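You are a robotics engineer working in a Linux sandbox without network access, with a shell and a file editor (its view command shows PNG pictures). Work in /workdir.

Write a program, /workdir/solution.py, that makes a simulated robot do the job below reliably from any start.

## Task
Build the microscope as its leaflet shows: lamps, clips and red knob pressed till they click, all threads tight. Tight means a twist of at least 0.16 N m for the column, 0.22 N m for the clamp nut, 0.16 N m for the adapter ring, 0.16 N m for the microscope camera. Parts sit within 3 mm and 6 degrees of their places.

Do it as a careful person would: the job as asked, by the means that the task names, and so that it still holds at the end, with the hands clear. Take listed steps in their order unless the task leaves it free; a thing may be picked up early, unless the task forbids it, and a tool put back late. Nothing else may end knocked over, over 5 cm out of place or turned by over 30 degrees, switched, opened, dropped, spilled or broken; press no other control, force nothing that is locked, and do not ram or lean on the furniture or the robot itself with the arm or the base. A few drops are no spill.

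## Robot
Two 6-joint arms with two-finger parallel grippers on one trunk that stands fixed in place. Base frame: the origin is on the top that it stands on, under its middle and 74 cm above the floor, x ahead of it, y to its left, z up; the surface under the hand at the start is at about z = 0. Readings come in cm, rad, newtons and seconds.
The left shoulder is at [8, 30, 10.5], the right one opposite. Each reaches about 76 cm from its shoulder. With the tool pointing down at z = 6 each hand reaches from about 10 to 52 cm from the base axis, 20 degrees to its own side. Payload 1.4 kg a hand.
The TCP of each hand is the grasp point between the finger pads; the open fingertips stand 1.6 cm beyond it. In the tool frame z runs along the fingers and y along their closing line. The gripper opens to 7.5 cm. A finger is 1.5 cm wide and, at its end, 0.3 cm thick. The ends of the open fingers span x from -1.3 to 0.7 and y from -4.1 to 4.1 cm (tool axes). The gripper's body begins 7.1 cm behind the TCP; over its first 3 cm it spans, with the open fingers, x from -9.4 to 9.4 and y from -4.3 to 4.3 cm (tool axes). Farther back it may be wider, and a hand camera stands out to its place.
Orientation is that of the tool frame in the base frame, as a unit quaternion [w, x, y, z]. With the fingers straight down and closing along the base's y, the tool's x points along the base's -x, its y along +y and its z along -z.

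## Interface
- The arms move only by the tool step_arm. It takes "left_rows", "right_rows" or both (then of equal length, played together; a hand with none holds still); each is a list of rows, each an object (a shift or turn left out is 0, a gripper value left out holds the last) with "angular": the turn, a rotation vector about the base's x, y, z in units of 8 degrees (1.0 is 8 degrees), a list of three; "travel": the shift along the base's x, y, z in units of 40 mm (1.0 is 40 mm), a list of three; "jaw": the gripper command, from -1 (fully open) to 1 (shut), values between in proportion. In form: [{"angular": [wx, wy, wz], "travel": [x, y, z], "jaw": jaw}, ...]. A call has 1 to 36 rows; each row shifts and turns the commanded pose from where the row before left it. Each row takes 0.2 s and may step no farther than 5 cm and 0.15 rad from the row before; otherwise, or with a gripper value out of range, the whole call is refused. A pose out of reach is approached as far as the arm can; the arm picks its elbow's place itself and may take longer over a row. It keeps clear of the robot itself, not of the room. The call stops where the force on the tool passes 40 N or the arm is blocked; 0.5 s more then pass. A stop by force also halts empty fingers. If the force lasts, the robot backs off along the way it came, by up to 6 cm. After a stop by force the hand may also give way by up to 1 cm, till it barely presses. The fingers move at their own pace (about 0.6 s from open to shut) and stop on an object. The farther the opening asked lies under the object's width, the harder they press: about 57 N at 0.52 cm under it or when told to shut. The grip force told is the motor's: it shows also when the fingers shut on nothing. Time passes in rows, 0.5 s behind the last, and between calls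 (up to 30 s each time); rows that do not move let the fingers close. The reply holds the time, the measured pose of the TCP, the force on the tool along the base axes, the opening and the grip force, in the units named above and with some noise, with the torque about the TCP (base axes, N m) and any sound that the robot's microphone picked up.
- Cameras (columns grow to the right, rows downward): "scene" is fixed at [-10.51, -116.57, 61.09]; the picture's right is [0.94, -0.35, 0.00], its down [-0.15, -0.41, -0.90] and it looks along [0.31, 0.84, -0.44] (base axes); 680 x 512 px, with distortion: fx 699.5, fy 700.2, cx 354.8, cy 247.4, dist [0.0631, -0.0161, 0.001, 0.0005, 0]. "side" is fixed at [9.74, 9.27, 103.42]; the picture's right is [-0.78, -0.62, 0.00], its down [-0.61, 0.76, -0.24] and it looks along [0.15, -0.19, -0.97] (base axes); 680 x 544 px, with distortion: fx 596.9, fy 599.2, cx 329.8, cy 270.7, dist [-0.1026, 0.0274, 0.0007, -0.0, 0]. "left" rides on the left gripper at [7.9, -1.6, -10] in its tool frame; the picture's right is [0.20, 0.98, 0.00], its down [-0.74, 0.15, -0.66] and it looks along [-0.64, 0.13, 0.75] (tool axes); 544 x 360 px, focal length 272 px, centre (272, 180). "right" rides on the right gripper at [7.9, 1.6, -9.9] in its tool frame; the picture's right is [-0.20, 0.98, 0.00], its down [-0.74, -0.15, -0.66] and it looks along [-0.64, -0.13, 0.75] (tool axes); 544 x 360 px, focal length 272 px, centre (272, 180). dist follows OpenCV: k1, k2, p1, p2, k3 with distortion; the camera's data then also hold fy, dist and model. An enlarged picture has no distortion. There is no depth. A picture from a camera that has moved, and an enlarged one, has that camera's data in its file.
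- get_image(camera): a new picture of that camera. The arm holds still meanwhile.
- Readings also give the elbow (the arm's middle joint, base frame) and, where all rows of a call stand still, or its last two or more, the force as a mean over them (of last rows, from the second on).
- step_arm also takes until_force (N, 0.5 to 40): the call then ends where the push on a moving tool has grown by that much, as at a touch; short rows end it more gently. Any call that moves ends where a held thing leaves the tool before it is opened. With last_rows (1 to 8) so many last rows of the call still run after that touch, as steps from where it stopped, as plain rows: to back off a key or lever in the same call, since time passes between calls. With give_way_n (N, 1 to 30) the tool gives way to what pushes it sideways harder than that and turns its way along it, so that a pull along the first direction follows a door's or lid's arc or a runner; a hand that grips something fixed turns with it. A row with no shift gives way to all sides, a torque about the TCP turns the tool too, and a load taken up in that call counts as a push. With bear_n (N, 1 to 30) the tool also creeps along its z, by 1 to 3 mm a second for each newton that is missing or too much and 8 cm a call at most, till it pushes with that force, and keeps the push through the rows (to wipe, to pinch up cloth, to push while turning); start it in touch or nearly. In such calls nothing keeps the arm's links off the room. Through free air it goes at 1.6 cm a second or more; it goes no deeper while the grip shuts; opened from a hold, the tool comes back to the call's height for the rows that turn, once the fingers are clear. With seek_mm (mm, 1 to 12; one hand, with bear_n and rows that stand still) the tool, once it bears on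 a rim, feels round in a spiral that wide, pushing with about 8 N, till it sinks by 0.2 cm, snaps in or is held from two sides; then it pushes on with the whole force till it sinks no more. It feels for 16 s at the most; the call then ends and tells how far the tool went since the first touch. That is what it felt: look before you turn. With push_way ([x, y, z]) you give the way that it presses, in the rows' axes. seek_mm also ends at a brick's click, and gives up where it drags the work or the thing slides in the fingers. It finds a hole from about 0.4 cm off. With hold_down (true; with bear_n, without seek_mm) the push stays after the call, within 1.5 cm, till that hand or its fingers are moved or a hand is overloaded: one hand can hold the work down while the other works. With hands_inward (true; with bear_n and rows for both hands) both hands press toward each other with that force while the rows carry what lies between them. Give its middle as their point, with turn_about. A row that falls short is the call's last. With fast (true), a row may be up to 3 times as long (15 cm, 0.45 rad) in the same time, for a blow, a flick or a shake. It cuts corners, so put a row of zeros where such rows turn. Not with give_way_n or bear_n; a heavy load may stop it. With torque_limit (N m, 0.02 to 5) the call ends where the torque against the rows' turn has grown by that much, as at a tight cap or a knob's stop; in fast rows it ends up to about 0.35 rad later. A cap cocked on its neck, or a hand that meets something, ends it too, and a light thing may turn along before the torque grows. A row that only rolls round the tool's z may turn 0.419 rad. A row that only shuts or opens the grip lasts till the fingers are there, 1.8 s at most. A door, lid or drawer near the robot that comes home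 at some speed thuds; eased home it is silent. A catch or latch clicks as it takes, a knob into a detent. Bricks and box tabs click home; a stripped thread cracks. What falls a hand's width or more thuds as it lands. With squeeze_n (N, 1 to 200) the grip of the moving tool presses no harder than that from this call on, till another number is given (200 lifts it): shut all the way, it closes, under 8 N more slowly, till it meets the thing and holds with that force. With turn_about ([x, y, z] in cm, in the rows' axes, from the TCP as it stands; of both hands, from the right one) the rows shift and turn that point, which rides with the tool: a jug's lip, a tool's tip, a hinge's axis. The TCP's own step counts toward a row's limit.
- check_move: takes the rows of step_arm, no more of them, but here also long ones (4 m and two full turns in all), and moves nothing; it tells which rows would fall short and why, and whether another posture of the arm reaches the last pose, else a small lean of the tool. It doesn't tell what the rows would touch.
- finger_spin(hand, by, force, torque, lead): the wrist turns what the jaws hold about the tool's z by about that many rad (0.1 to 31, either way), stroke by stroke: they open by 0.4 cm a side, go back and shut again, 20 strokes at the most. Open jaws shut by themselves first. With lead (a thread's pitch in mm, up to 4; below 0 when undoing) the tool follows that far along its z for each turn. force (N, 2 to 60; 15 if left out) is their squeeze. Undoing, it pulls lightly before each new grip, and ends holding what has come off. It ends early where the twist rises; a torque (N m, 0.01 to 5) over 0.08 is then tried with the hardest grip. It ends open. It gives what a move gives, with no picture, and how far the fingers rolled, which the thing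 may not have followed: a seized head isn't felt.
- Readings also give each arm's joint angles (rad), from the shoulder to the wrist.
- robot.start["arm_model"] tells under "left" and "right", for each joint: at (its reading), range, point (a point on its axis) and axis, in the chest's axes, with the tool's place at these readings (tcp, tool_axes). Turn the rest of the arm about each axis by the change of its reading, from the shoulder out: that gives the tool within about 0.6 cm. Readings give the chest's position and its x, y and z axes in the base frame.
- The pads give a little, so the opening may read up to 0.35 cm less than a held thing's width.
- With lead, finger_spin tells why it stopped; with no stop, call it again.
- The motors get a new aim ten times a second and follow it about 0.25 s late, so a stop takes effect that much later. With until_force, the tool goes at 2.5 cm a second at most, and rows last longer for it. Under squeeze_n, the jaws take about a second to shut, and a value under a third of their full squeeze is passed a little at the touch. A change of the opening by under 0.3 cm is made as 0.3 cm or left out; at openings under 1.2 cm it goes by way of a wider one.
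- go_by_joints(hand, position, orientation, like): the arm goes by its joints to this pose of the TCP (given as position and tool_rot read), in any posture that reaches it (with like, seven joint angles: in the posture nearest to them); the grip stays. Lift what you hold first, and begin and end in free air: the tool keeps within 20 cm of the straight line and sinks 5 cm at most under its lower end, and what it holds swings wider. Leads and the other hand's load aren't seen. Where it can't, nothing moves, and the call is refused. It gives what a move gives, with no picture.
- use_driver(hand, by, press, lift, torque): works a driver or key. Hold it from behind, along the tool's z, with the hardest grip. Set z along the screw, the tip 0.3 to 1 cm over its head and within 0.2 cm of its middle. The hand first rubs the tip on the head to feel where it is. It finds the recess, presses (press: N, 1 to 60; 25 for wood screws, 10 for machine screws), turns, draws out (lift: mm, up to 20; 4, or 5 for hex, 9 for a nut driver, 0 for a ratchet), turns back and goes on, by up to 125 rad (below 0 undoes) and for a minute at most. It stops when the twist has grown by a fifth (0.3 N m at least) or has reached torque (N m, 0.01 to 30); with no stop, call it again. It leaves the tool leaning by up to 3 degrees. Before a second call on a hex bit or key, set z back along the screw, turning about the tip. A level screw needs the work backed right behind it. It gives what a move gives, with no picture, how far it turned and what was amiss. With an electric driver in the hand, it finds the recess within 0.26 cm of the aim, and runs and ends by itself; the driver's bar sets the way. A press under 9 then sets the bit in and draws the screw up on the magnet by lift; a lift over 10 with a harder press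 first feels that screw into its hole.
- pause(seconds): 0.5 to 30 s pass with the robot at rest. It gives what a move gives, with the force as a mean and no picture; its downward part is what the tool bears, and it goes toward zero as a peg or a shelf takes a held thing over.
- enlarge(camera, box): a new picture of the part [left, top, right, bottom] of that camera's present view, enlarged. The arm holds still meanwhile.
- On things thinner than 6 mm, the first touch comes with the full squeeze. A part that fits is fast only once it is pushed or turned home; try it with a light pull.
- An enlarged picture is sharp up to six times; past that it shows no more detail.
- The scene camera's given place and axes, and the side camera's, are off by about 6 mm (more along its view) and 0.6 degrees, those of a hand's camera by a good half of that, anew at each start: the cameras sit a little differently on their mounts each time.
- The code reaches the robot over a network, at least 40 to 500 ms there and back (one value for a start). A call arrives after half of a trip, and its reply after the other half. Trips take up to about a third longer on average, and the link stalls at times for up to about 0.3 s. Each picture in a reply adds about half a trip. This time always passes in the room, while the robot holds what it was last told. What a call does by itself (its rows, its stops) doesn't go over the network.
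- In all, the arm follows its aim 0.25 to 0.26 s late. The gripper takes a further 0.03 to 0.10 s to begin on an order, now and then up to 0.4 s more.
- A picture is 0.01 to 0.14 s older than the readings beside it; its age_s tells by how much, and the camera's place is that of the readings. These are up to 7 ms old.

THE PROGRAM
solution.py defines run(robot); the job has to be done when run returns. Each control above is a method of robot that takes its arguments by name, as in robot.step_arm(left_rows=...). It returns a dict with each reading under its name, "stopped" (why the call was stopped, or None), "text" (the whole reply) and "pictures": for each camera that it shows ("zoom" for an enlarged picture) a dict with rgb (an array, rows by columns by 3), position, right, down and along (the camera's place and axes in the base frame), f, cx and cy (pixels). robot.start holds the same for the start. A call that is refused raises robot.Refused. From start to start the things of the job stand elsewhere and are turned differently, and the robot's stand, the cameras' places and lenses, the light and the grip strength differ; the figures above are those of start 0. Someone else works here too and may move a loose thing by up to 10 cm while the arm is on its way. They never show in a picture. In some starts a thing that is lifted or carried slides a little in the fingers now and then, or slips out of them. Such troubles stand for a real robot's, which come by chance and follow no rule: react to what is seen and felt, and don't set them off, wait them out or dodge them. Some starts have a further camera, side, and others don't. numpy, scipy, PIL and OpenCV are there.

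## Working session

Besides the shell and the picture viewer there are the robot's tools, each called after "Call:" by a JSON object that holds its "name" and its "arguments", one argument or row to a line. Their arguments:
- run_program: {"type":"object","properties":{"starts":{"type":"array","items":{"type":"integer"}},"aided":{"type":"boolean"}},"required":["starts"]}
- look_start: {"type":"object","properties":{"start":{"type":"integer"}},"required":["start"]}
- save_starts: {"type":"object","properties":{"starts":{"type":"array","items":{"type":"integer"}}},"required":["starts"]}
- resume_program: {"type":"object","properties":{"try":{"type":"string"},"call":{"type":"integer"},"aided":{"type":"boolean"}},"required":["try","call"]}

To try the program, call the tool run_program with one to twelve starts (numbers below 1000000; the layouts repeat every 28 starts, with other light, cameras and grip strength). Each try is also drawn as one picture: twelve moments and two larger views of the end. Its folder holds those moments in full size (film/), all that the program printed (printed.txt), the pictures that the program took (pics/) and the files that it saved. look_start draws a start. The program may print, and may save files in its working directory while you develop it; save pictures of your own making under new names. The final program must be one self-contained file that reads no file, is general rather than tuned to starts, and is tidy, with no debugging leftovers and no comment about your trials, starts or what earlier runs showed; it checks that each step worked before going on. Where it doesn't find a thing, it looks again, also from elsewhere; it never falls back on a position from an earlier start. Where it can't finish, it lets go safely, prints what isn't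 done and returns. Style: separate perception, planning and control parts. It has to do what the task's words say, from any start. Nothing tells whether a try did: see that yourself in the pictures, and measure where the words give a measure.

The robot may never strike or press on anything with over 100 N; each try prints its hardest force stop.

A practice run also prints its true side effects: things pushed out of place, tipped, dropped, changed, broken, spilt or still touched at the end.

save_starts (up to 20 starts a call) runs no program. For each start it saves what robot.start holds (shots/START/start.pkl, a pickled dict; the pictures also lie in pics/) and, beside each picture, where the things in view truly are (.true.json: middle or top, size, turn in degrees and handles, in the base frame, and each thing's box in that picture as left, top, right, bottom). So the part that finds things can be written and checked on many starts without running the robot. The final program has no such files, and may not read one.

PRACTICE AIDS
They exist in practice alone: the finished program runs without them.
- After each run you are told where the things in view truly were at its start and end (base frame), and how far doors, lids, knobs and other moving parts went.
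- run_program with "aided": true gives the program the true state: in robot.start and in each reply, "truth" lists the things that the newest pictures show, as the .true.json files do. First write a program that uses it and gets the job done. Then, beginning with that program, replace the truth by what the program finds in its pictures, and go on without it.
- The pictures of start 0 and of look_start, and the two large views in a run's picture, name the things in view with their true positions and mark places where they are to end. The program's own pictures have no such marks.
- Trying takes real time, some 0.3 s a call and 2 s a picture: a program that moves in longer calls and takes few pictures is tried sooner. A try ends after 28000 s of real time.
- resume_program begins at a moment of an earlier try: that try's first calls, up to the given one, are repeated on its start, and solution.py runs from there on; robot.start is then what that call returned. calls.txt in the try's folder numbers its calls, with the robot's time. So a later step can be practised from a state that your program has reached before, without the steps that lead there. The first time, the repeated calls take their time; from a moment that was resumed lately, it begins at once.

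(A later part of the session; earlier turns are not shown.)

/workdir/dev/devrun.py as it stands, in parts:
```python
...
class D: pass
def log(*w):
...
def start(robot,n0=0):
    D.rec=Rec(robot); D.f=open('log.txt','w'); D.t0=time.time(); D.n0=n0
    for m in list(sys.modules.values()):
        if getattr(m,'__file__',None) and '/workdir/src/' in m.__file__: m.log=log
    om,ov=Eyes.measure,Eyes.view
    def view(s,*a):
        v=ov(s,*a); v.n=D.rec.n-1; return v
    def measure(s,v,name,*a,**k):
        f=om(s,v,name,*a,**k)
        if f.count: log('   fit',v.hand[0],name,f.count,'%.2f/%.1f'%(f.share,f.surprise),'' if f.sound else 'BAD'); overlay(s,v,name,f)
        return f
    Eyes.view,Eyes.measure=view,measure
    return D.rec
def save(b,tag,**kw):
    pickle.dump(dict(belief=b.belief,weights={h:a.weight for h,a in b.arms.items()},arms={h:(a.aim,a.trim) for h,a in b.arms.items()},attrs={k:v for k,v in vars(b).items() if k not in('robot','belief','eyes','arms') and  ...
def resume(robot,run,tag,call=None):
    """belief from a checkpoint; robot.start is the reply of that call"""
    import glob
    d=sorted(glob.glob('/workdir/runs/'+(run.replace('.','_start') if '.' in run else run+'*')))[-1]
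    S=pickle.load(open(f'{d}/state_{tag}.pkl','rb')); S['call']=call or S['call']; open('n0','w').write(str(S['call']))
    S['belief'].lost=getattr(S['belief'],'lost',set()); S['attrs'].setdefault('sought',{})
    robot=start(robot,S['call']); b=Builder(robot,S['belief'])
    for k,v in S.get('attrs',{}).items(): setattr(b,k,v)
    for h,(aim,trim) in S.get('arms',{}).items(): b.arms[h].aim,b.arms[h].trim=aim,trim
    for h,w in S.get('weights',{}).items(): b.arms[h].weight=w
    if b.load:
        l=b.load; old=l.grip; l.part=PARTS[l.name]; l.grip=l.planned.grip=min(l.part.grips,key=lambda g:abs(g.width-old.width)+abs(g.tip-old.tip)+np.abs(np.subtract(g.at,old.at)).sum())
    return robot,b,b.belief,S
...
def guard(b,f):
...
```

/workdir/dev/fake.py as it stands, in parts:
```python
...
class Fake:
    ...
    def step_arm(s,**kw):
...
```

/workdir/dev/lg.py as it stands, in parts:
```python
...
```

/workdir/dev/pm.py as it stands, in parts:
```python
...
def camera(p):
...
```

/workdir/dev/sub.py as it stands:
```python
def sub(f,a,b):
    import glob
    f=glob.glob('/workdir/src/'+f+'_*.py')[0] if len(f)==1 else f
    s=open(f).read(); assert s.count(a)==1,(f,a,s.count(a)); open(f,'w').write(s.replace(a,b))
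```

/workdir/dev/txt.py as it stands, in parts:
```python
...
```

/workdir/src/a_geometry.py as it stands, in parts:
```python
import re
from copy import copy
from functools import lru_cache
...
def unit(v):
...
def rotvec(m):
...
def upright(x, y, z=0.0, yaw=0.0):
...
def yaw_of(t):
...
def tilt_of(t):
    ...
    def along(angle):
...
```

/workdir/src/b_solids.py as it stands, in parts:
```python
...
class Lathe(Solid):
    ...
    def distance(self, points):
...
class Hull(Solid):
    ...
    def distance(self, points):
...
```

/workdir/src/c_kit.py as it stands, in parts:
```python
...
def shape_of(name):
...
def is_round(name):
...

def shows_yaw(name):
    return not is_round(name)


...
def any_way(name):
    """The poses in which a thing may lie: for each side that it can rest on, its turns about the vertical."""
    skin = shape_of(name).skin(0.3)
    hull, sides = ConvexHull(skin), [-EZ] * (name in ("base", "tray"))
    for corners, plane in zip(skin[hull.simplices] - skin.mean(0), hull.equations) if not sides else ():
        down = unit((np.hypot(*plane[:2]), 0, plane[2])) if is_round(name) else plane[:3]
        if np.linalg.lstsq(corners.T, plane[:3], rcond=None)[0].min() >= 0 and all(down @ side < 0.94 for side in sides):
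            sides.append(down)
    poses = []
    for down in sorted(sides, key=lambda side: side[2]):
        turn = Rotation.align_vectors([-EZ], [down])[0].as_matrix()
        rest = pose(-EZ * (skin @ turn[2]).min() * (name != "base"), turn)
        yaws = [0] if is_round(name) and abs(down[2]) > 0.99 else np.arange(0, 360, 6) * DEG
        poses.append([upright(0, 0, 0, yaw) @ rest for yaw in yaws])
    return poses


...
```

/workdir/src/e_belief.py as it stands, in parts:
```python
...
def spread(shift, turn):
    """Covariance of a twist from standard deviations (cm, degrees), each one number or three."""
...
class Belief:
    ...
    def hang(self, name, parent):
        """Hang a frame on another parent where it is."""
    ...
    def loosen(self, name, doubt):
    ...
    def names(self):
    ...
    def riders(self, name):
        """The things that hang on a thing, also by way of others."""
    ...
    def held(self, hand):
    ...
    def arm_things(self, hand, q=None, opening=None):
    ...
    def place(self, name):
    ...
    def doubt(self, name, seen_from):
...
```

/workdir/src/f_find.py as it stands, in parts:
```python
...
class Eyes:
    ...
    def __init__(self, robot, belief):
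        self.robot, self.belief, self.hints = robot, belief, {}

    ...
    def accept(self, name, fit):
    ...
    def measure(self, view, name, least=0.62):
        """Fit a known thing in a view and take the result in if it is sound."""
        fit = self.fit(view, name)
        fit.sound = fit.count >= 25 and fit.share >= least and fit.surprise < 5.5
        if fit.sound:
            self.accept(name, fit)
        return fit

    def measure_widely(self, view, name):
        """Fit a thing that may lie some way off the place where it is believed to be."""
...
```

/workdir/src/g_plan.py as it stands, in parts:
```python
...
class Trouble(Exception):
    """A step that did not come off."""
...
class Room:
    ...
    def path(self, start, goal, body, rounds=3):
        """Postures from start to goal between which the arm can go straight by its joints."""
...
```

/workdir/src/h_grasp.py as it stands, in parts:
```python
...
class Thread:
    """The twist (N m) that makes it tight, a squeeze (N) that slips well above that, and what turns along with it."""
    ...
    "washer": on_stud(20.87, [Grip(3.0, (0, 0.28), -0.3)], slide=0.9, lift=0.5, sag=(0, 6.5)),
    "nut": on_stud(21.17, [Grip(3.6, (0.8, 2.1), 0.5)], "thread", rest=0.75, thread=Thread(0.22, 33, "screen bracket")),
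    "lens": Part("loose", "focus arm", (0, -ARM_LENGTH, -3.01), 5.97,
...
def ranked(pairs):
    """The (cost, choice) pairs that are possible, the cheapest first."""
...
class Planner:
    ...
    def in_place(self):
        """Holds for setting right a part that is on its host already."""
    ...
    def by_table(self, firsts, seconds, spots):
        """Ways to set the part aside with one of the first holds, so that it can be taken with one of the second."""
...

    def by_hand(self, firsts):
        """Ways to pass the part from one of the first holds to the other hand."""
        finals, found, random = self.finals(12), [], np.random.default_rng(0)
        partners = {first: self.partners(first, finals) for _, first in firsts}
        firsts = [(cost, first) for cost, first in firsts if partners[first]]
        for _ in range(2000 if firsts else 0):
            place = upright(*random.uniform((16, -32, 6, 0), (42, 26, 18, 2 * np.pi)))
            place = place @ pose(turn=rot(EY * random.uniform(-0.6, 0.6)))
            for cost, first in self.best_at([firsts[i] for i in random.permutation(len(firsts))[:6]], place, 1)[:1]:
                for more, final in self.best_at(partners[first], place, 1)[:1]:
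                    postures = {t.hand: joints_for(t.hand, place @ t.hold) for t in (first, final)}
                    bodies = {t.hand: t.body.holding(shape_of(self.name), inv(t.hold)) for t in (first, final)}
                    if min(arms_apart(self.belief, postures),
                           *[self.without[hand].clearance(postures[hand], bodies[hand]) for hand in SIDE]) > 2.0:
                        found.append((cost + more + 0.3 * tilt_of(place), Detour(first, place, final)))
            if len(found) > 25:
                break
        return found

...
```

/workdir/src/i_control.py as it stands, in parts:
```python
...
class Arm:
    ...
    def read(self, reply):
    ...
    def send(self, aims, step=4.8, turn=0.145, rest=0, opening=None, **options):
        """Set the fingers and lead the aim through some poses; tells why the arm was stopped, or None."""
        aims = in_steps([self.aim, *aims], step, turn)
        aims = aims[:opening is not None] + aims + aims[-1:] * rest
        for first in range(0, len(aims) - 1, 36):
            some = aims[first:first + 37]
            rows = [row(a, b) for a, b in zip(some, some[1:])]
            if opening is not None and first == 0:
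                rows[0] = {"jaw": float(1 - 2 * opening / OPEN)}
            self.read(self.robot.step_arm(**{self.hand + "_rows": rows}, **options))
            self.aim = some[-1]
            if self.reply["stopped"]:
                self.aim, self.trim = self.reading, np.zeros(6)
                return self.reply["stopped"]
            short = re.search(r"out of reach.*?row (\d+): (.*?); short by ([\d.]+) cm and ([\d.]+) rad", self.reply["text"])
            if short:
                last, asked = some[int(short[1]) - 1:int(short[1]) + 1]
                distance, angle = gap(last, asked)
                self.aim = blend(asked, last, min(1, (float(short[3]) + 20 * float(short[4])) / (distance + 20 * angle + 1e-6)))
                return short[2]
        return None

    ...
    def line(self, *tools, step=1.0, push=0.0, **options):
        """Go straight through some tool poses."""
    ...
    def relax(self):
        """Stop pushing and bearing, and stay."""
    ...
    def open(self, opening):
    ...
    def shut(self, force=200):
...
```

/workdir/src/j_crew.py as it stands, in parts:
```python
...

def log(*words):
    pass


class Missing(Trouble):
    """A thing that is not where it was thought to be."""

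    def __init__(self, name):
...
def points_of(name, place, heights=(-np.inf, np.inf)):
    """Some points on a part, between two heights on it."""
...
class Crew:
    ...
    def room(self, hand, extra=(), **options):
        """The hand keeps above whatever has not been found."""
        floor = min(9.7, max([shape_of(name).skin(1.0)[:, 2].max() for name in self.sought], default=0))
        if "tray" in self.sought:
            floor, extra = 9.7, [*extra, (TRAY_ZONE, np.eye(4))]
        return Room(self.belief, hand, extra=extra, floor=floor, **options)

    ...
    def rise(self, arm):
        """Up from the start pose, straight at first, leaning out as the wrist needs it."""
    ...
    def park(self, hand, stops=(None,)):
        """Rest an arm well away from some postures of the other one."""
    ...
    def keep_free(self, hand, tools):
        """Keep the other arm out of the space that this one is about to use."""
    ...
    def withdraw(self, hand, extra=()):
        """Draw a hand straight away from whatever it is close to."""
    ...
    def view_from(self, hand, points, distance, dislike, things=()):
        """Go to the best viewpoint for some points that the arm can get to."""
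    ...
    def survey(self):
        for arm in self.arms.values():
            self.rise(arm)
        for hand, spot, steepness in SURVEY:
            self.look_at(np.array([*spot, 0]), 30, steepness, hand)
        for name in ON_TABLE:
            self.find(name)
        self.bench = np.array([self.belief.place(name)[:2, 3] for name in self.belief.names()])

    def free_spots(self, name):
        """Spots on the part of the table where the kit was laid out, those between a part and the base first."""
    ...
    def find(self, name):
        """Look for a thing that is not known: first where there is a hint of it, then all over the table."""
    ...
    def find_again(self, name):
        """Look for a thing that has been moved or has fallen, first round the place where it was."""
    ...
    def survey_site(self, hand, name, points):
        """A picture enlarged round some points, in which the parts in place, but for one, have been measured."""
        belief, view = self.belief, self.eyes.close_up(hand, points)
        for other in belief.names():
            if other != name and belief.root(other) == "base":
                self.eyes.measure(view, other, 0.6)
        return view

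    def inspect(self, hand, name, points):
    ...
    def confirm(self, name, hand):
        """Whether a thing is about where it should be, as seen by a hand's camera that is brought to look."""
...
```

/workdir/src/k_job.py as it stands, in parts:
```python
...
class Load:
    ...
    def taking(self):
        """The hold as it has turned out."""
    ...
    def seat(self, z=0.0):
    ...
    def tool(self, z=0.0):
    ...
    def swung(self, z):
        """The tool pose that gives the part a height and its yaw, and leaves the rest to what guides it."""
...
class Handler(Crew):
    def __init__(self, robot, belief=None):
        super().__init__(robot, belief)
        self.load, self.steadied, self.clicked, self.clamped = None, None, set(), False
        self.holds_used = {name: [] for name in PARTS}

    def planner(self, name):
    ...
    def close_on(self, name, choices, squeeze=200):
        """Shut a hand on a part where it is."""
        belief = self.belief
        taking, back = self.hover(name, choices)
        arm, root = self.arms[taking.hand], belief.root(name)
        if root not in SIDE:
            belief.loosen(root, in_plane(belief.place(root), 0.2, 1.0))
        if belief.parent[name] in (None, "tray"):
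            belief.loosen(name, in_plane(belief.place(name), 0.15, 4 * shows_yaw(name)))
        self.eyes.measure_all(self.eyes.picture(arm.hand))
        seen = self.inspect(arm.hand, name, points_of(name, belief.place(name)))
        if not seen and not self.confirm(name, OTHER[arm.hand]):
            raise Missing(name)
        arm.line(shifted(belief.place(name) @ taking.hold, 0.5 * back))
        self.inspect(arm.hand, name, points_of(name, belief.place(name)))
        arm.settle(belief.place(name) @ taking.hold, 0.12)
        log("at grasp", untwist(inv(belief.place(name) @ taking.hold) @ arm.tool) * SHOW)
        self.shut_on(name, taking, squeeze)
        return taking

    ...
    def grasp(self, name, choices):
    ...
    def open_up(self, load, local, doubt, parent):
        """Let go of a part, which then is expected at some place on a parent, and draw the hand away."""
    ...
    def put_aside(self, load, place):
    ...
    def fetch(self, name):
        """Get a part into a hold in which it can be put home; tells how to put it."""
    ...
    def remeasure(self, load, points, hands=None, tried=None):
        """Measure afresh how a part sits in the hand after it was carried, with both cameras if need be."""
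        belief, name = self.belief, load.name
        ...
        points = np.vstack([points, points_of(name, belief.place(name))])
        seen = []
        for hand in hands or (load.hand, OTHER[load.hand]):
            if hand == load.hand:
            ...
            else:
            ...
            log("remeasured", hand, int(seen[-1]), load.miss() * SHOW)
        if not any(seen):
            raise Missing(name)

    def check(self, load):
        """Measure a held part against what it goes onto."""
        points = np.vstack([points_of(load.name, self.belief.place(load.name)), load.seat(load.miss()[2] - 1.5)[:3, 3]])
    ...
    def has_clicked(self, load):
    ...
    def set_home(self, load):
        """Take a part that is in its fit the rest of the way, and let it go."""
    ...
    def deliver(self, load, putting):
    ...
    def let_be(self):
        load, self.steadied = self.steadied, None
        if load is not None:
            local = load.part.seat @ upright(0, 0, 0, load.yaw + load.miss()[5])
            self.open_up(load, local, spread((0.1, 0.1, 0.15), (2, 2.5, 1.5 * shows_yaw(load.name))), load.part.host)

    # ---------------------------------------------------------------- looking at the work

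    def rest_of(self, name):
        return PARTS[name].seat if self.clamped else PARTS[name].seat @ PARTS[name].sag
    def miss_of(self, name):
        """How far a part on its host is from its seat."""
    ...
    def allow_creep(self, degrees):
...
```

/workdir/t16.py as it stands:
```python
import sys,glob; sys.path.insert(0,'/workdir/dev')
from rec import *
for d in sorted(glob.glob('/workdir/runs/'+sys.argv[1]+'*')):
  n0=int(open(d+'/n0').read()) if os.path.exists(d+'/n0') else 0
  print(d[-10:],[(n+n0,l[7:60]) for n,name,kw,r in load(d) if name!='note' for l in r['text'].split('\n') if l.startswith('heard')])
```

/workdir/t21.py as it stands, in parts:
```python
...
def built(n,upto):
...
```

View /workdir/runs/043_start1/film.png

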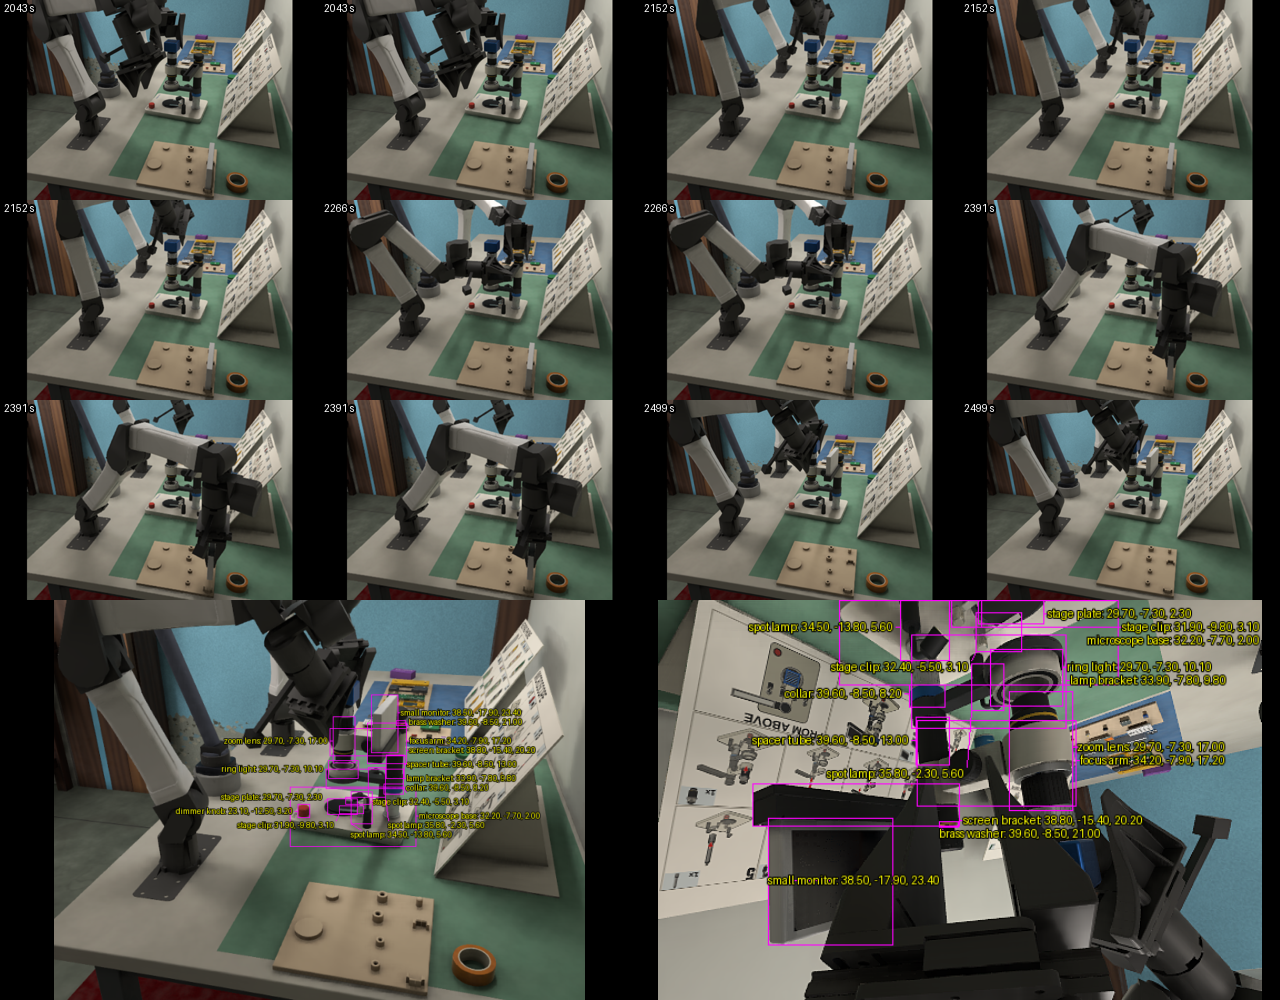

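```bash
cd /workdir && grep -l "TURN nut" runs/*/log.txt; for r in $(grep -l "TURN nut" runs/03*/log.txt | tail -3); do echo $r; grep -E " turn |TURN|ARMS" $r | awk '/TURN nut/{p=1} /TURN (ad|cam|col)/{p=0} p' | tail -14 | cut -c1-140; done; python dev/txt.py 043 1360 1373 | cut -c1-130
```

```text
runs/036_start1/log.txt
runs/043_start1/log.txt
runs/036_start1/log.txt
911 TURN nut left 56.00 108.00 0.50
939 turn 27.00 0.08 [ 0.9 -2.   1.6] 0.08 3.47
940 turn 27.00 0.15 [ 1.2 -2.5  1.9] 0.08 3.47
941 turn 27.00 0.09 [-1.1  0.1  0. ] 0.08 3.47
942 turn 27.00 0.13 [-6.6  1.   0.8] 0.08 3.47
945 turn 27.00 0.09 [ 1.6 -2.9  3.1] 0.06 3.43
946 turn 27.00 0.08 [ 1.4 -0.9  2.4] 0.06 3.43
947 turn 27.00 0.08 [-0.8 -0.3  0.5] 0.06 3.47
948 turn 27.00 0.15 [-3.   0.3  0.1] 0.06 3.47
951 turn 27.00 0.16 [-0.4 -1.2  2.9] 0.03 3.43
952 turn 27.00 0.19 [-0.2 -0.1  1.7] 0.03 3.43
953 turn 27.00 0.41 [-1.7 -2.   0.8] 0.03 3.47
956 turn 25.00 0.64 [ 0.8 -2.5  0.6] 0.03 3.47
966 ARMS [ 0.01 -0.13 -0.11 -0.09] [-0.02 -0.34  0.05  0.33] [ 0.07 -0.66  0.24  0.62]
1360  l 5  2264.4 p [39.71, -8.45, 22.92] F [-2.2, 1.7, -1.2] T [0.02, -0.03, -0.04] g 4.95  ["left joints allow a turn about the 
1361  l 4  2265.9 p [39.7, -8.69, 23.1] F [4.8, -2.7, 1.5] T [0.06, 0.05, 0.0] g 4.95  ["left joints allow a turn about the tool's
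1363  l 5 {'squeeze_n': 33} 2268.8 p [39.73, -9.16, 22.86] F [-2.6, -2.6, -0.5] T [0.04, -0.11, 0.39] g 3.43  ["left joints allow 
1364  l 3  2270.2 p [39.81, -8.62, 23.0] F [2.1, -1.0, 0.8] T [0.01, 0.04, -0.06] g 4.91  ["left joints allow a turn about the too
1366  l 6 {'squeeze_n': 33} 2273.2 p [39.68, -9.12, 22.56] F [-2.4, -0.9, 0.2] T [0.01, -0.06, 0.34] g 3.47  ["left joints allow a
1367  l 6  2275.1 p [39.86, -8.52, 23.05] F [3.6, -3.3, 1.5] T [0.09, 0.06, -0.04] g 4.88  ["left joints allow a turn about the to
1369  l 5 {'squeeze_n': 33} 2277.9 p [39.74, -8.73, 22.66] F [-4.0, -0.6, 0.8] T [0.07, -0.05, 0.56] g 3.43  ["left joints allow a
1370  l 3  2279.4 p [39.83, -8.58, 23.0] F [-2.0, 1.0, 0.1] T [0.03, 0.07, -0.05] g 4.95  ["left joints allow a turn about the too
1372  l 6 {'squeeze_n': 41.25} 2282.2 p [39.71, -8.9, 22.71] F [1.2, -2.1, 3.4] T [0.07, -0.02, 0.56] g 3.51  ["left joints allow 
1373  l 3  2283.7 p [39.98, -8.64, 22.91] F [2.2, -1.9, 0.7] T [0.04, 0.08, -0.03] g 4.91  ["left joints allow a turn about the to
```

```bash
cd /workdir && cat > solution.py <<'EOF'
import sys; sys.path.insert(0,'/workdir/dev')
from devrun import *
def run(robot):
    robot,b,B,S=resume(robot,'043','true')
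    def main():
        s=Screwing(b,'nut')
        for k in range(3):
            s.reach_back(0)
            for a in np.arange(3,s.turning.length/DEG,3):
                t=s.turn(a*DEG,200); log('   true angle',-rotvec(s.arm.tool@inv(s.turning.tool(0)))[2]/DEG)
                if t is None or t>0.62: break
            if k==1:
                s.reach_back(0)
                for _ in range(8): robot.pause(seconds=30)
        s.leave()
    guard(b,main)
EOF
```

```text
(no output)
```

Call:
{"name": "resume_program", "arguments": {
  "try": "043_start1",
  "call": 1338
}}

```text
start 1: the program ran to its end; ended at 2535 s after 51 calls; force stops 0; side effects: none; picture: runs/044_start1/film.png
truly, at the start (base frame, cm): microscope base middle [32.2, -7.7, 2.0], turned -97.0 degrees; stage plate middle [32.0, -42.8, 1.8], turned -90.0 degrees; collar middle [24.8, 19.3, 0.6], turned -99.0 degrees; lamp bracket middle [27.2, 6.9, 1.0], turned -92.0 degrees; ring light middle [40.3, -25.1, 1.1], turned -68.0 degrees; spacer tube middle [30.3, 14.9, 2.3], turned -68.0 degrees; focus arm middle [26.5, -22.3, 2.0], turned -91.0 degrees; screen bracket middle [44.2, 16.5, 0.9], turned -97.0 degrees; brass washer middle [33.6, -34.6, 1.7], turned -90.0 degrees; zoom lens middle [31.7, 22.1, 4.8], turned -113.0 degrees; small monitor middle [47.4, -43.8, 4.4], turned -90.0 degrees; stage clip middle [40.4, -43.3, 1.9], turned -90.0 degrees; spot lamp middle [39.9, -33.6, 4.4], turned -90.0 degrees; stage clip middle [40.4, -47.8, 1.9], turned -90.0 degrees; spot lamp middle [39.9, -38.3, 4.4], turned -90.0 degrees; dimmer knob middle [38.0, 11.9, 0.9], turned -81.0 degrees
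truly, at the end (base frame, cm): microscope base middle [32.2, -7.7, 2.0], turned -97.0 degrees; stage plate middle [29.7, -7.3, 2.3], turned 36.0 degrees; collar middle [39.7, -8.5, 8.2], turned -162.0 degrees; lamp bracket middle [33.9, -7.8, 9.8], turned -97.0 degrees; ring light middle [29.7, -7.3, 10.2], turned -81.0 degrees; spacer tube middle [39.7, -8.5, 13.0], turned -140.0 degrees; focus arm middle [34.2, -7.9, 17.2], turned -97.0 degrees; screen bracket middle [38.8, -15.3, 20.2], turned -97.0 degrees; brass washer middle [39.6, -8.5, 21.0], turned -69.0 degrees; zoom lens middle [29.7, -7.3, 17.0], turned 69.0 degrees; small monitor middle [47.4, -43.8, 4.4], turned -90.0 degrees; stage clip middle [32.4, -5.5, 3.1], turned -96.0 degrees; spot lamp middle [35.9, -2.2, 5.6], turned -96.0 degrees; stage clip middle [31.9, -9.8, 3.1], turned -96.0 degrees; spot lamp middle [34.5, -13.8, 5.6], turned -97.0 degrees; dimmer knob middle [23.1, -12.5, 3.2], turned 159.0 degrees
```

```bash
cd /workdir && python dev/lg.py 044 -q | cut -c1-90 | grep -E "turn|angle" | paste - - ; python t16.py 044
```

```text
1363 turn 3.00 .13 [-1.2 .9 1.4] -.01 3.47	1363 true angle 2.01
1364 turn 3.00 .40 [-2.8 .4 .6] -.01 3.47	1364 true angle 4.24
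1365 turn 3.00 .39 [-1.9 -2.8 .6] -.01 3.43	1365 true angle 6.92
1366 turn 3.00 .55 [-1.8 -1.8 1.1] -.01 3.43	1366 true angle 9.63
1367 turn 3.00 1.00 [-3.9 -.3 .3] -.01 3.43	1367 true angle 12.11
1370 turn 3.00 .77 [-3.9 .4 1.7] -.01 3.47	1370 true angle 1.06
1383 turn 3.00 .67 [-3.3 -.1 .6] -.01 3.47	1383 true angle 1.10
044_start1 []
```

```bash
cd /workdir && cat > src/m_build.py <<'EOF'
from l_screw import *

# =====================================================================================
# The job, part 3: the order of things, and what to do when a step has not come off.
# =====================================================================================


class Builder(Handler):
    def __init__(self, robot, belief=None):
        super().__init__(robot, belief)
        self.done, self.nut_eased = [], False

    def build(self):
        self.persist(self.survey)
        for name in PARTS:
            self.persist(self.install, name)
            self.done.append(name)
            checkpoint(self, name)
        self.persist(self.stand_back)

    def install(self, name):
        for thing in ("base", name):
            self.find(self.belief.root(thing))
        self.allow_settling()
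        if self.belief.parent[name] != PARTS[name].host:
            putting = self.fetch(name)
            self.deliver(self.load, putting)
        self.finish(name)

    def finish(self, name):
        """Do what is left to do with a part that is on its host."""
        if PARTS[name].thread and name not in self.screwed:
            {"column": self.screw, "nut": self.clamp, "adapter": self.run_on, "camera": self.ratchet}[name](name)
            self.screwed.add(name)
        for _ in range(3):
            if not self.is_home(name):
                self.set_right(name)
        if not self.is_home(name):
            raise Trouble(f"the {name} is not home")
        self.settle_down(name)
        if name == "nut":
            self.true_arms()
        elif name in ("camera", "monitor"):
            self.secure()

    def stand_back(self):
        for hand in SIDE:
            self.park(hand)

    # ---------------------------------------------------------------- parts on their hosts

    def is_home(self, name):
        part, miss = PARTS[name], self.miss_of(name)
        play = part.play + 0.45 * DEG * self.clamped
        return miss[2] < 0.25 and abs(miss[5]) < play and (part.joint != "click" or name in self.clicked)

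    def set_right(self, name):
        """Take hold of a part on its host again, to turn it, lower it or press it home."""
        log("REDO", name)
        load = self.grasp(name, self.planner(name).in_place()[:25])
        load.yaw, load.clicks_before = load.part.any_yaw * load.miss()[5], self.arms[load.hand].clicks
        self.keep_free(load.hand, [self.arms[load.hand].tool, load.tool()])
        self.remeasure(load, points_of(name, load.seat()))
        self.set_home(load)

    def settle_down(self, name):
        """Take a part to be on its seat, turned as it was last seen."""
        local = self.rest_of(name) @ upright(0, 0, 0, yaw_of(inv(PARTS[name].seat) @ self.belief.local[name]))
        self.belief.put(name, local, spread((0.04, 0.04, 0.06), (0.7, 0.7, shows_yaw(name))), PARTS[name].host)

    def allow_settling(self):
        """Parts that lie loosely on the microscope may have shifted a little."""
        for name in self.done:
            if PARTS[name].joint == "loose":
                self.belief.loosen(name, spread(0.02, (0.4, 0.4, 0.6 * shows_yaw(name))))

    # ---------------------------------------------------------------- threads

    def screw(self, name):
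        screwing = Screwing(self, name)
        screwing.tighten()
        screwing.leave()

    def clamp(self, name):
        self.screw(name)
        self.clamped, self.nut_eased = True, False
        for clamped in (*ARMS, "washer"):
            self.settle_down(clamped)

    def run_on(self, name):
        """Run the adapter down till the lens turns along; it is drawn tight together with the camera."""
        screwing = Screwing(self, name)
        screwing.run_down(-0.05, 4.3)
        screwing.leave()

    def ratchet(self, name):
        ratchet = Ratchet(self, name)
        ratchet.run_down(-0.05, 4.3 if self.miss_of(name)[2] > 0.1 else 1.5)
        ratchet.tighten()
        ratchet.face_front()
        ratchet.leave()

    # ---------------------------------------------------------------- the three arms on the column

    def arms_askew(self):
        """Measure the arms against the base from the front; tells those that are turned too far, the worst first."""
        belief = self.belief
        self.allow_creep(2.0)
        points = np.vstack([points_of(name, belief.place(name))[::3] for name in ("base", "column", *ARMS)])
        for aside in (0.45, 1.4):
            for hand in SIDE:
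                front = belief.place("base")[:3, :3] @ unit((-aside * SIDE[hand], -1, 0.9))
                self.view_from(hand, points, 28, lambda way: 5 * np.linalg.norm(way - front), belief.arm_things(OTHER[hand]))
                self.survey_site(hand, None, points)
            log("ARMS", *[self.miss_of(name)[2:] * SHOW[2:] for name in ARMS], np.sqrt([belief.doubt(name, "base")[5, 5] for name in ARMS]) / DEG)
            if max(belief.doubt(name, "base")[5, 5] for name in ARMS) < (0.45 * DEG) ** 2:
                break
        return sorted([name for name in ARMS if not self.is_home(name)], key=lambda name: -abs(self.miss_of(name)[5]))

    def true_arms(self):
        """The arms creep round the column when they are worked on, even under the nut."""
        for _ in range(5):
            askew = self.arms_askew()
            if not askew:
                return
            self.nut_eased |= self.miss_of(askew[0])[5] < 0
            self.set_right(askew[0])
        raise Trouble(f"the {askew[0]} doesn't stay true")

    def secure(self):
        """Turning an arm back may ease the nut, and tightening the nut drags the arms along."""
        for _ in range(2):
            self.true_arms()
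            if not self.nut_eased:
                return
            self.clamp("nut")
        self.true_arms()

    # ---------------------------------------------------------------- when a step has not come off

    def free_load(self, load):
        """Draw a held part out of its fit, or tell that it has left the hand."""
        arm = self.arms[load.hand]
        if abs(arm.shut() + 0.15 - load.grip.width) > 0.6:
            self.load, arm.weight = None, 0.0
            return False
        miss = load.miss()
        if load.name in self.done or self.has_clicked(load):
            self.set_down_in_place(load)
        elif np.hypot(*miss[:2]) < 1.5 and miss[2] < load.part.depth + 0.5:
            arm.line(load.swung(load.part.depth + 1.2), step=0.5)
        return True

    def clear_hands(self):
        self.swept, self.busy = [], set()
        self.let_be()
        for hand, arm in self.arms.items():
            if not self.belief.held(hand):
                arm.relax()
                if arm.reply.get(hand + "_finger_force", 0) > 5:
                    arm.open(min(self.belief.opening[hand] + 1.2, OPEN))
                self.withdraw(hand)

    def recover(self, trouble):
        """Get the hands clear and the belief right again."""
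        belief, load = self.belief, self.load
        missing = trouble.name if isinstance(trouble, Missing) else None
        if load is not None and not self.free_load(load):
            missing = load.name
            belief.hang(missing, None)
        self.clear_hands()
        if missing and belief.root(missing) not in SIDE:
            root = belief.root(missing)
            hand = min(SIDE, key=lambda hand: np.linalg.norm(self.arms[hand].tool[:3, 3] - belief.place(root)[:3, 3]))
            self.find_again(missing if root == missing or self.confirm(root, hand) else root)

    def persist(self, step, *arguments):
        last = None
        for _ in range(8):
            try:
                if last:
                    self.recover(last)
                return step(*arguments)
            except Trouble as trouble:
                log("TROUBLE", trouble)
                checkpoint(self, "trouble")
                last = trouble
        raise last

    def lay_down(self):
        """Put whatever is in a hand on a free spot of the table."""
        if self.load is not None and self.free_load(self.load) and self.load is not None:
            for _, way in self.planner(self.load.name).resting_places(self.load.taking(), self.free_spots(self.load.name))[:1]:
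                self.put_aside(self.load, way.place)

    def give_up(self, trouble):
        for step in (self.lay_down, self.clear_hands, self.stand_back):
            with suppress(Trouble):
                step()
        print(f"Stopped: {trouble}. Not done: {', '.join(name for name in PARTS if name not in self.done) or 'standing back'}.")


def run(robot):
    builder = Builder(robot)
    try:
        builder.build()
        print("The microscope is built.")
    except Trouble as trouble:
        builder.give_up(trouble)
EOF
cat > /tmp/e.py <<'EOF'
import sys; sys.path.insert(0,'/workdir/dev')
from sub import sub
sub('a','from copy import copy','from contextlib import suppress\nfrom copy import copy')
sub('j','''def log(*words):
    pass
''','''def log(*words):
    pass


def checkpoint(*words):
    pass
''')
sub('k','self.load, self.steadied, self.clicked, self.clamped = None, None, set(), False','self.load, self.steadied, self.clicked, self.screwed, self.clamped = None, None, set(), set(), False')
sub('k','''        load, self.steadied = self.steadied, None
        if load is not None:
            local = load.part.seat @ upright(0, 0, 0, load.yaw + load.miss()[5])
            self.open_up(load, local, spread((0.1, 0.1, 0.15), (2, 2.5, 1.5 * shows_yaw(load.name))), load.part.host)
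''','''        load, self.steadied = self.steadied, None
        if load is not None:
            self.set_down_in_place(load)

    def set_down_in_place(self, load):
        local = load.part.seat @ upright(0, 0, 0, load.yaw + load.miss()[5])
        self.open_up(load, local, spread((0.1, 0.1, 0.15), (2, 2.5, 1.5 * shows_yaw(load.name))), load.part.host)
''')
sub('h','''    def by_hand(self, firsts):''','''    def resting_places(self, taking, spots):
        return ranked(self.by_table([(0.0, taking)], [(0.0, taking)], spots))

    def by_hand(self, firsts):''')
sub('h','thread=Thread(0.22, 33, "screen bracket")','thread=Thread(0.22, 40, "screen bracket")')
sub('i','''            self.read(self.robot.step_arm(**{self.hand + "_rows": rows}, **options))
''','''            try:
                self.read(self.robot.step_arm(**{self.hand + "_rows": rows}, **options))
            except self.robot.Refused as refusal:
                return f"the move was refused ({refusal})"
''')
# the base has to be seen when a held part is measured against it
sub('j','''        for other in belief.names():
            if other != name and belief.root(other) == "base":
                self.eyes.measure(view, other, 0.6)
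        return view
''','''        for other in belief.names():
            if other != name and belief.root(other) == "base":
                self.eyes.measure(view, other, 0.6)
        return view
''')
sub('f','''        if fit.sound:
            self.accept(name, fit)
        return fit
''','''        if fit.sound:
            self.accept(name, fit)
            self.seen.add(self.belief.root(name))
        return fit
''')
sub('f','self.robot, self.belief, self.hints = robot, belief, {}','self.robot, self.belief, self.hints, self.seen = robot, belief, {}, set()')
sub('k','''        seen = []
        for hand in hands or''','''        seen, self.eyes.seen = [], set()
        for hand in hands or''')
sub('k','''        if not any(seen):
            raise Missing(name)
''','''        if not any(seen):
            raise Missing(name)
        if not hands and "base" not in self.eyes.seen and not self.confirm("base", OTHER[load.hand]):
            raise Missing("base")
''')
sub('j','''        floor = min(9.7, max([shape_of(name).skin(1.0)[:, 2].max() for name in self.sought], default=0))
        if "tray" in self.sought:
            floor, extra = 9.7, [*extra, (TRAY_ZONE, np.eye(4))]
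''','''        belief = self.belief
        unseen = [rider for name in self.sought for rider in (name, *belief.riders(name)) if belief.parent[rider] != "tray"]
        floor = max([min(belief.place(name)[2, 3] * (name not in self.sought), 23) + min(height_of(name), 9.7) for name in unseen], default=0)
        if "tray" in self.sought:
            floor, extra = max(floor, 9.7), [*extra, (TRAY_ZONE, np.eye(4))]
''')
sub('c','''def shows_yaw(name):''','''def height_of(name):
    return shape_of(name).skin(1.0)[:, 2].max()


@lru_cache(32)
def has_no_top(name):
    """Whether a part is the same upside down."""
    skin = shape_of(name).skin(0.3) * (1, 1, -1) + EZ * height_of(name)
    return is_round(name) and np.abs(shape_of(name).solids[0].distance(skin)).max() < 0.01


def shows_yaw(name):''')
sub('c','''    for down in sorted(sides, key=lambda side: side[2]):''','''    for down in sorted([side for side in sides if side[2] < 0.99 or not has_no_top(name)], key=lambda side: side[2]):''')
sub('j','''        for arm in self.arms.values():
            self.rise(arm)
''','''        for arm in self.arms.values():
            if arm.tool[2, 3] < 17:
                self.rise(arm)
''')
sub('/workdir/dev/devrun.py','''in m.__file__: m.log=log''','''in m.__file__: m.log=log; m.checkpoint=keep''')
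sub('/workdir/dev/devrun.py','''def resume(''','''def keep(b,tag): save(b,tag if tag!='trouble' else 'trouble%d'%(D.rec.n-1+D.n0))
def resume(''')
EOF
python /tmp/e.py; cat dev/rec.py dev/st.py; python - <<'EOF'
import sys; sys.path.insert(0,'/workdir/dev')
from devrun import *
for k in ON_TABLE.keys()|ON_TRAY.keys():
    print(k,has_no_top(k),[(round(tilt_of(p[0])/DEG),len(p)) for p in any_way(k)])
EOF
```

```text
"""dev only: record every call"""
import pickle, time, numpy as np, cv2, os
class Rec:
    def __init__(s, robot):
        s._r=robot; s.start=robot.start; s.Refused=robot.Refused; s.f=open('rec.pkl','wb'); s.n=0
        os.makedirs('im',exist_ok=True); s._save('start',{},robot.start)
    def _save(s,name,kw,r):
        d=dict(r); d['pictures']={}
        for c,p in r.get('pictures',{}).items():
            p=dict(p); fn=f'im/{s.n:04d}_{c}.jpg'; cv2.imwrite(fn,p.pop('rgb')[:,:,::-1],[cv2.IMWRITE_JPEG_QUALITY,98,cv2.IMWRITE_JPEG_SAMPLING_FACTOR,cv2.IMWRITE_JPEG_SAMPLING_FACTOR_444]); p['file']=fn; d['pictures'][c]=p
        pickle.dump((s.n,name,kw,d),s.f); s.f.flush(); s.n+=1
    def note(s,**kw):
        pickle.dump((s.n,'note',kw,{}),s.f); s.f.flush()
    def __getattr__(s,name):
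        f=getattr(s._r,name)
        def g(**kw):
            r=f(**kw); s._save(name,kw,r); return r
        return g
def load(d):
    out=[]
    with open(d+'/rec.pkl','rb') as f:
        while True:
            try: e=pickle.load(f)
            except EOFError: break
            for p in e[3].get('pictures',{}).values(): p['file']=d+'/'+p['file']
            out.append(e)
    return out
def pic(p):
    p=dict(p); p['rgb']=cv2.imread(p['file'])[:,:,::-1].copy(); return p
"""python dev/st.py FIRST [LAST] [-n N]: where each run got to"""
import sys,glob,re,os
A=sys.argv[1:]; N=0
if '-n' in A: i=A.index('-n'); N=int(A[i+1]); del A[i:i+2]
for d in sorted(glob.glob('/workdir/runs/*')):
    k=int(os.path.basename(d).split('_')[0])
    if not int(A[0])<=k<=int(A[1] if len(A)>1 else 1e6) or not os.path.exists(d+'/log.txt'): continue
    L=[l for l in open(d+'/log.txt') if ' fit ' not in l]
    saved=[l.split("SAVED")[1].strip() for l in L if 'SAVED' in l and 'crash' not in l]
    print(os.path.basename(d),'last:',saved[-1] if saved else '-',L[-1].split()[0] if L else '',
          {w:sum(w in l for l in L) for w in ('TROUBLE','DETOUR','wiggled','REDO') if any(w in l for l in L)})
    for l in [l for l in L if 'TROUBLE' in l][:6]+(L[-N:] if N else []): print('    ',re.sub(r'(?<![\d.])(-?)0\.',r'\1.',' '.join(l.split()))[:200])
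washer True [(0, 1), (90, 60)]
lamp 2 False [(65, 60), (65, 60), (90, 60), (90, 60), (101, 60)]
lamp 1 False [(65, 60), (65, 60), (90, 60), (90, 60), (101, 60)]
nut False [(0, 1), (53, 60), (90, 60), (180, 1)]
spacer True [(0, 1), (90, 60)]
camera False [(0, 60), (38, 60), (55, 60), (55, 60), (55, 60), (55, 60), (90, 60), (90, 60), (90, 60), (90, 60), (90, 60), (90, 60), (90, 60), (90, 60), (180, 60)]
monitor False [(0, 60), (90, 60), (90, 60), (90, 60), (90, 60), (180, 60)]
knob False [(0, 1), (90, 60), (180, 1)]
focus arm False [(0, 60), (90, 60), (90, 60), (126, 60), (126, 60), (175, 60)]
screen bracket False [(0, 60), (90, 60), (90, 60), (90, 60), (90, 60), (180, 60)]
adapter False [(0, 1), (90, 60), (180, 1)]
lens False [(0, 1), (86, 60), (180, 1)]
clip 2 False [(14, 60), (14, 60), (61, 60), (90, 60), (90, 60), (90, 60), (156, 60), (156, 60)]
base False [(0, 60)]
column False [(0, 1), (92, 60), (180, 1)]
ring light False [(0, 1), (90, 60), (180, 1)]
clip 1 False [(14, 60), (14, 60), (61, 60), (90, 60), (90, 60), (90, 60), (156, 60), (156, 60)]
plate True [(0, 1), (90, 60)]
lamp bracket False [(0, 60), (90, 60), (90, 60), (90, 60), (175, 60)]
tray False [(0, 60)]
collar True [(0, 1), (90, 60)]
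```

```bash
cd /workdir; ls; wc -l src/*.py; cat solution.py; cat dev/devrun.py
```

```text
dev
mont.py
pics
runs
shots
solution.py
src
start0
t1.py
t10.py
t11.py
t12.py
t13.py
t14.py
t15.py
t16.py
t17.py
t18.py
t19.py
t2.py
t20.py
t21.py
t22.py
t23.py
t24.py
t25.py
t26.py
t27.py
t28.py
t29.py
t3.py
t4.py
t5.py
t6.py
t7.py
t8.py
t9.py
t_kin.py
v
   190 src/a_geometry.py
   236 src/b_solids.py
   189 src/c_kit.py
   187 src/d_sight.py
   184 src/e_belief.py
   224 src/f_find.py
   223 src/g_plan.py
   420 src/h_grasp.py
   168 src/i_control.py
   217 src/j_crew.py
   351 src/k_job.py
   186 src/l_screw.py
   209 src/m_build.py
  2984 total
import sys; sys.path.insert(0,'/workdir/dev')
from devrun import *
def run(robot):
    robot,b,B,S=resume(robot,'043','true')
    def main():
        s=Screwing(b,'nut')
        for k in range(3):
            s.reach_back(0)
            for a in np.arange(3,s.turning.length/DEG,3):
                t=s.turn(a*DEG,200); log('   true angle',-rotvec(s.arm.tool@inv(s.turning.tool(0)))[2]/DEG)
                if t is None or t>0.62: break
            if k==1:
                s.reach_back(0)
                for _ in range(8): robot.pause(seconds=30)
        s.leave()
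    guard(b,main)
"""dev only: logging, overlays, checkpoints"""
import sys,os,time,pickle,traceback; sys.path[:0]=['/workdir/dev','/workdir/src']
from rec import Rec
from m_build import *
np.set_printoptions(suppress=True,precision=2,linewidth=200)
class D: pass
def log(*w):
    D.f.write(f'{D.rec.n-1+D.n0} '+' '.join('%.2f'%x if isinstance(x,float) else str(x) for x in w)+'\n'); D.f.flush()
def overlay(eyes,view,name,fit):
    view.dev=getattr(view,'dev',[]); sh=shape_of(name)
    o=Outline(view,sh,fit.place,eyes.belief.things([name]),300) if fit.count else None
    if o is not None and len(o.points):
        px=view.project(apply(fit.place,o.points)); D.rec.note(n=view.n,name=name,camera=view.camera,place=fit.place,share=fit.share,tools={h:(eyes.belief.place(h+" fingers"),eyes.belief.opening[h]) for h in SIDE},px=px.astype(np.float32),ok=np.abs(o.match(px,2*fit.tolerance))<fit.tolerance)
def start(robot,n0=0):
    D.rec=Rec(robot); D.f=open('log.txt','w'); D.t0=time.time(); D.n0=n0
    for m in list(sys.modules.values()):
        if getattr(m,'__file__',None) and '/workdir/src/' in m.__file__: m.log=log; m.checkpoint=keep
    om,ov=Eyes.measure,Eyes.view
    def view(s,*a):
        v=ov(s,*a); v.n=D.rec.n-1; return v
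    def measure(s,v,name,*a,**k):
        f=om(s,v,name,*a,**k)
        if f.count: log('   fit',v.hand[0],name,f.count,'%.2f/%.1f'%(f.share,f.surprise),'' if f.sound else 'BAD'); overlay(s,v,name,f)
        return f
    Eyes.view,Eyes.measure=view,measure
    return D.rec
def save(b,tag,**kw):
    pickle.dump(dict(belief=b.belief,weights={h:a.weight for h,a in b.arms.items()},arms={h:(a.aim,a.trim) for h,a in b.arms.items()},attrs={k:v for k,v in vars(b).items() if k not in('robot','belief','eyes','arms') and not callable(v)},call=D.rec.n-1+D.n0,**kw),open(f'state_{tag}.pkl','wb')); log('SAVED',tag,'wall %d cpu %d'%(time.time()-D.t0,time.process_time()))
def keep(b,tag): save(b,tag if tag!='trouble' else 'trouble%d'%(D.rec.n-1+D.n0))
def resume(robot,run,tag,call=None):
    """belief from a checkpoint; robot.start is the reply of that call"""
    import glob
    d=sorted(glob.glob('/workdir/runs/'+(run.replace('.','_start') if '.' in run else run+'*')))[-1]
    S=pickle.load(open(f'{d}/state_{tag}.pkl','rb')); S['call']=call or S['call']; open('n0','w').write(str(S['call']))
    S['belief'].lost=getattr(S['belief'],'lost',set()); S['attrs'].setdefault('sought',{})
    robot=start(robot,S['call']); b=Builder(robot,S['belief'])
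    for k,v in S.get('attrs',{}).items(): setattr(b,k,v)
    for h,(aim,trim) in S.get('arms',{}).items(): b.arms[h].aim,b.arms[h].trim=aim,trim
    for h,w in S.get('weights',{}).items(): b.arms[h].weight=w
    if b.load:
        l=b.load; old=l.grip; l.part=PARTS[l.name]; l.grip=l.planned.grip=min(l.part.grips,key=lambda g:abs(g.width-old.width)+abs(g.tip-old.tip)+np.abs(np.subtract(g.at,old.at)).sum())
    return robot,b,b.belief,S
def heard(r): return [l for l in r['text'].split('\n') if not l.startswith(('left_','right_','time','chest','left joints','right joints','stops so'))]
def guard(b,f):
    try: f()
    except Exception as e:
        save(b,'crash'); tb=traceback.extract_tb(e.__traceback__); print('CRASH',D.rec.n-1+D.n0,repr(e),[f'{os.path.basename(t.filename)[:1]}:{t.name}:{t.lineno}' for t in tb[1:]])
def replay_aims(b,run,call):
    """bring the arms' aims from the checkpoint that `run` began with up to its call `call`"""
    import glob; from rec import load
    d=sorted(glob.glob('/workdir/runs/'+(run.replace('.','_start') if '.' in run else run+'*')))[-1]; n0=int(open(d+'/n0').read()); open('n0','w').write(str(call)); D.n0=call
    for n,name,kw,r in load(d):
        if name!='step_arm' or n+n0>call: continue
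        for h,a in b.arms.items():
            for w in kw.get(h+'_rows',[]): a.aim=pose(a.aim[:3,3]+4*np.array(w.get('travel',[0,0,0])),rot(np.array(w.get('angular',[0,0,0]))*8*DEG)@a.aim[:3,:3])
            if r['stopped'] and h+'_rows' in kw: a.aim=chain(h,np.delete(r[h+'_joint angles'],2))[0]
```

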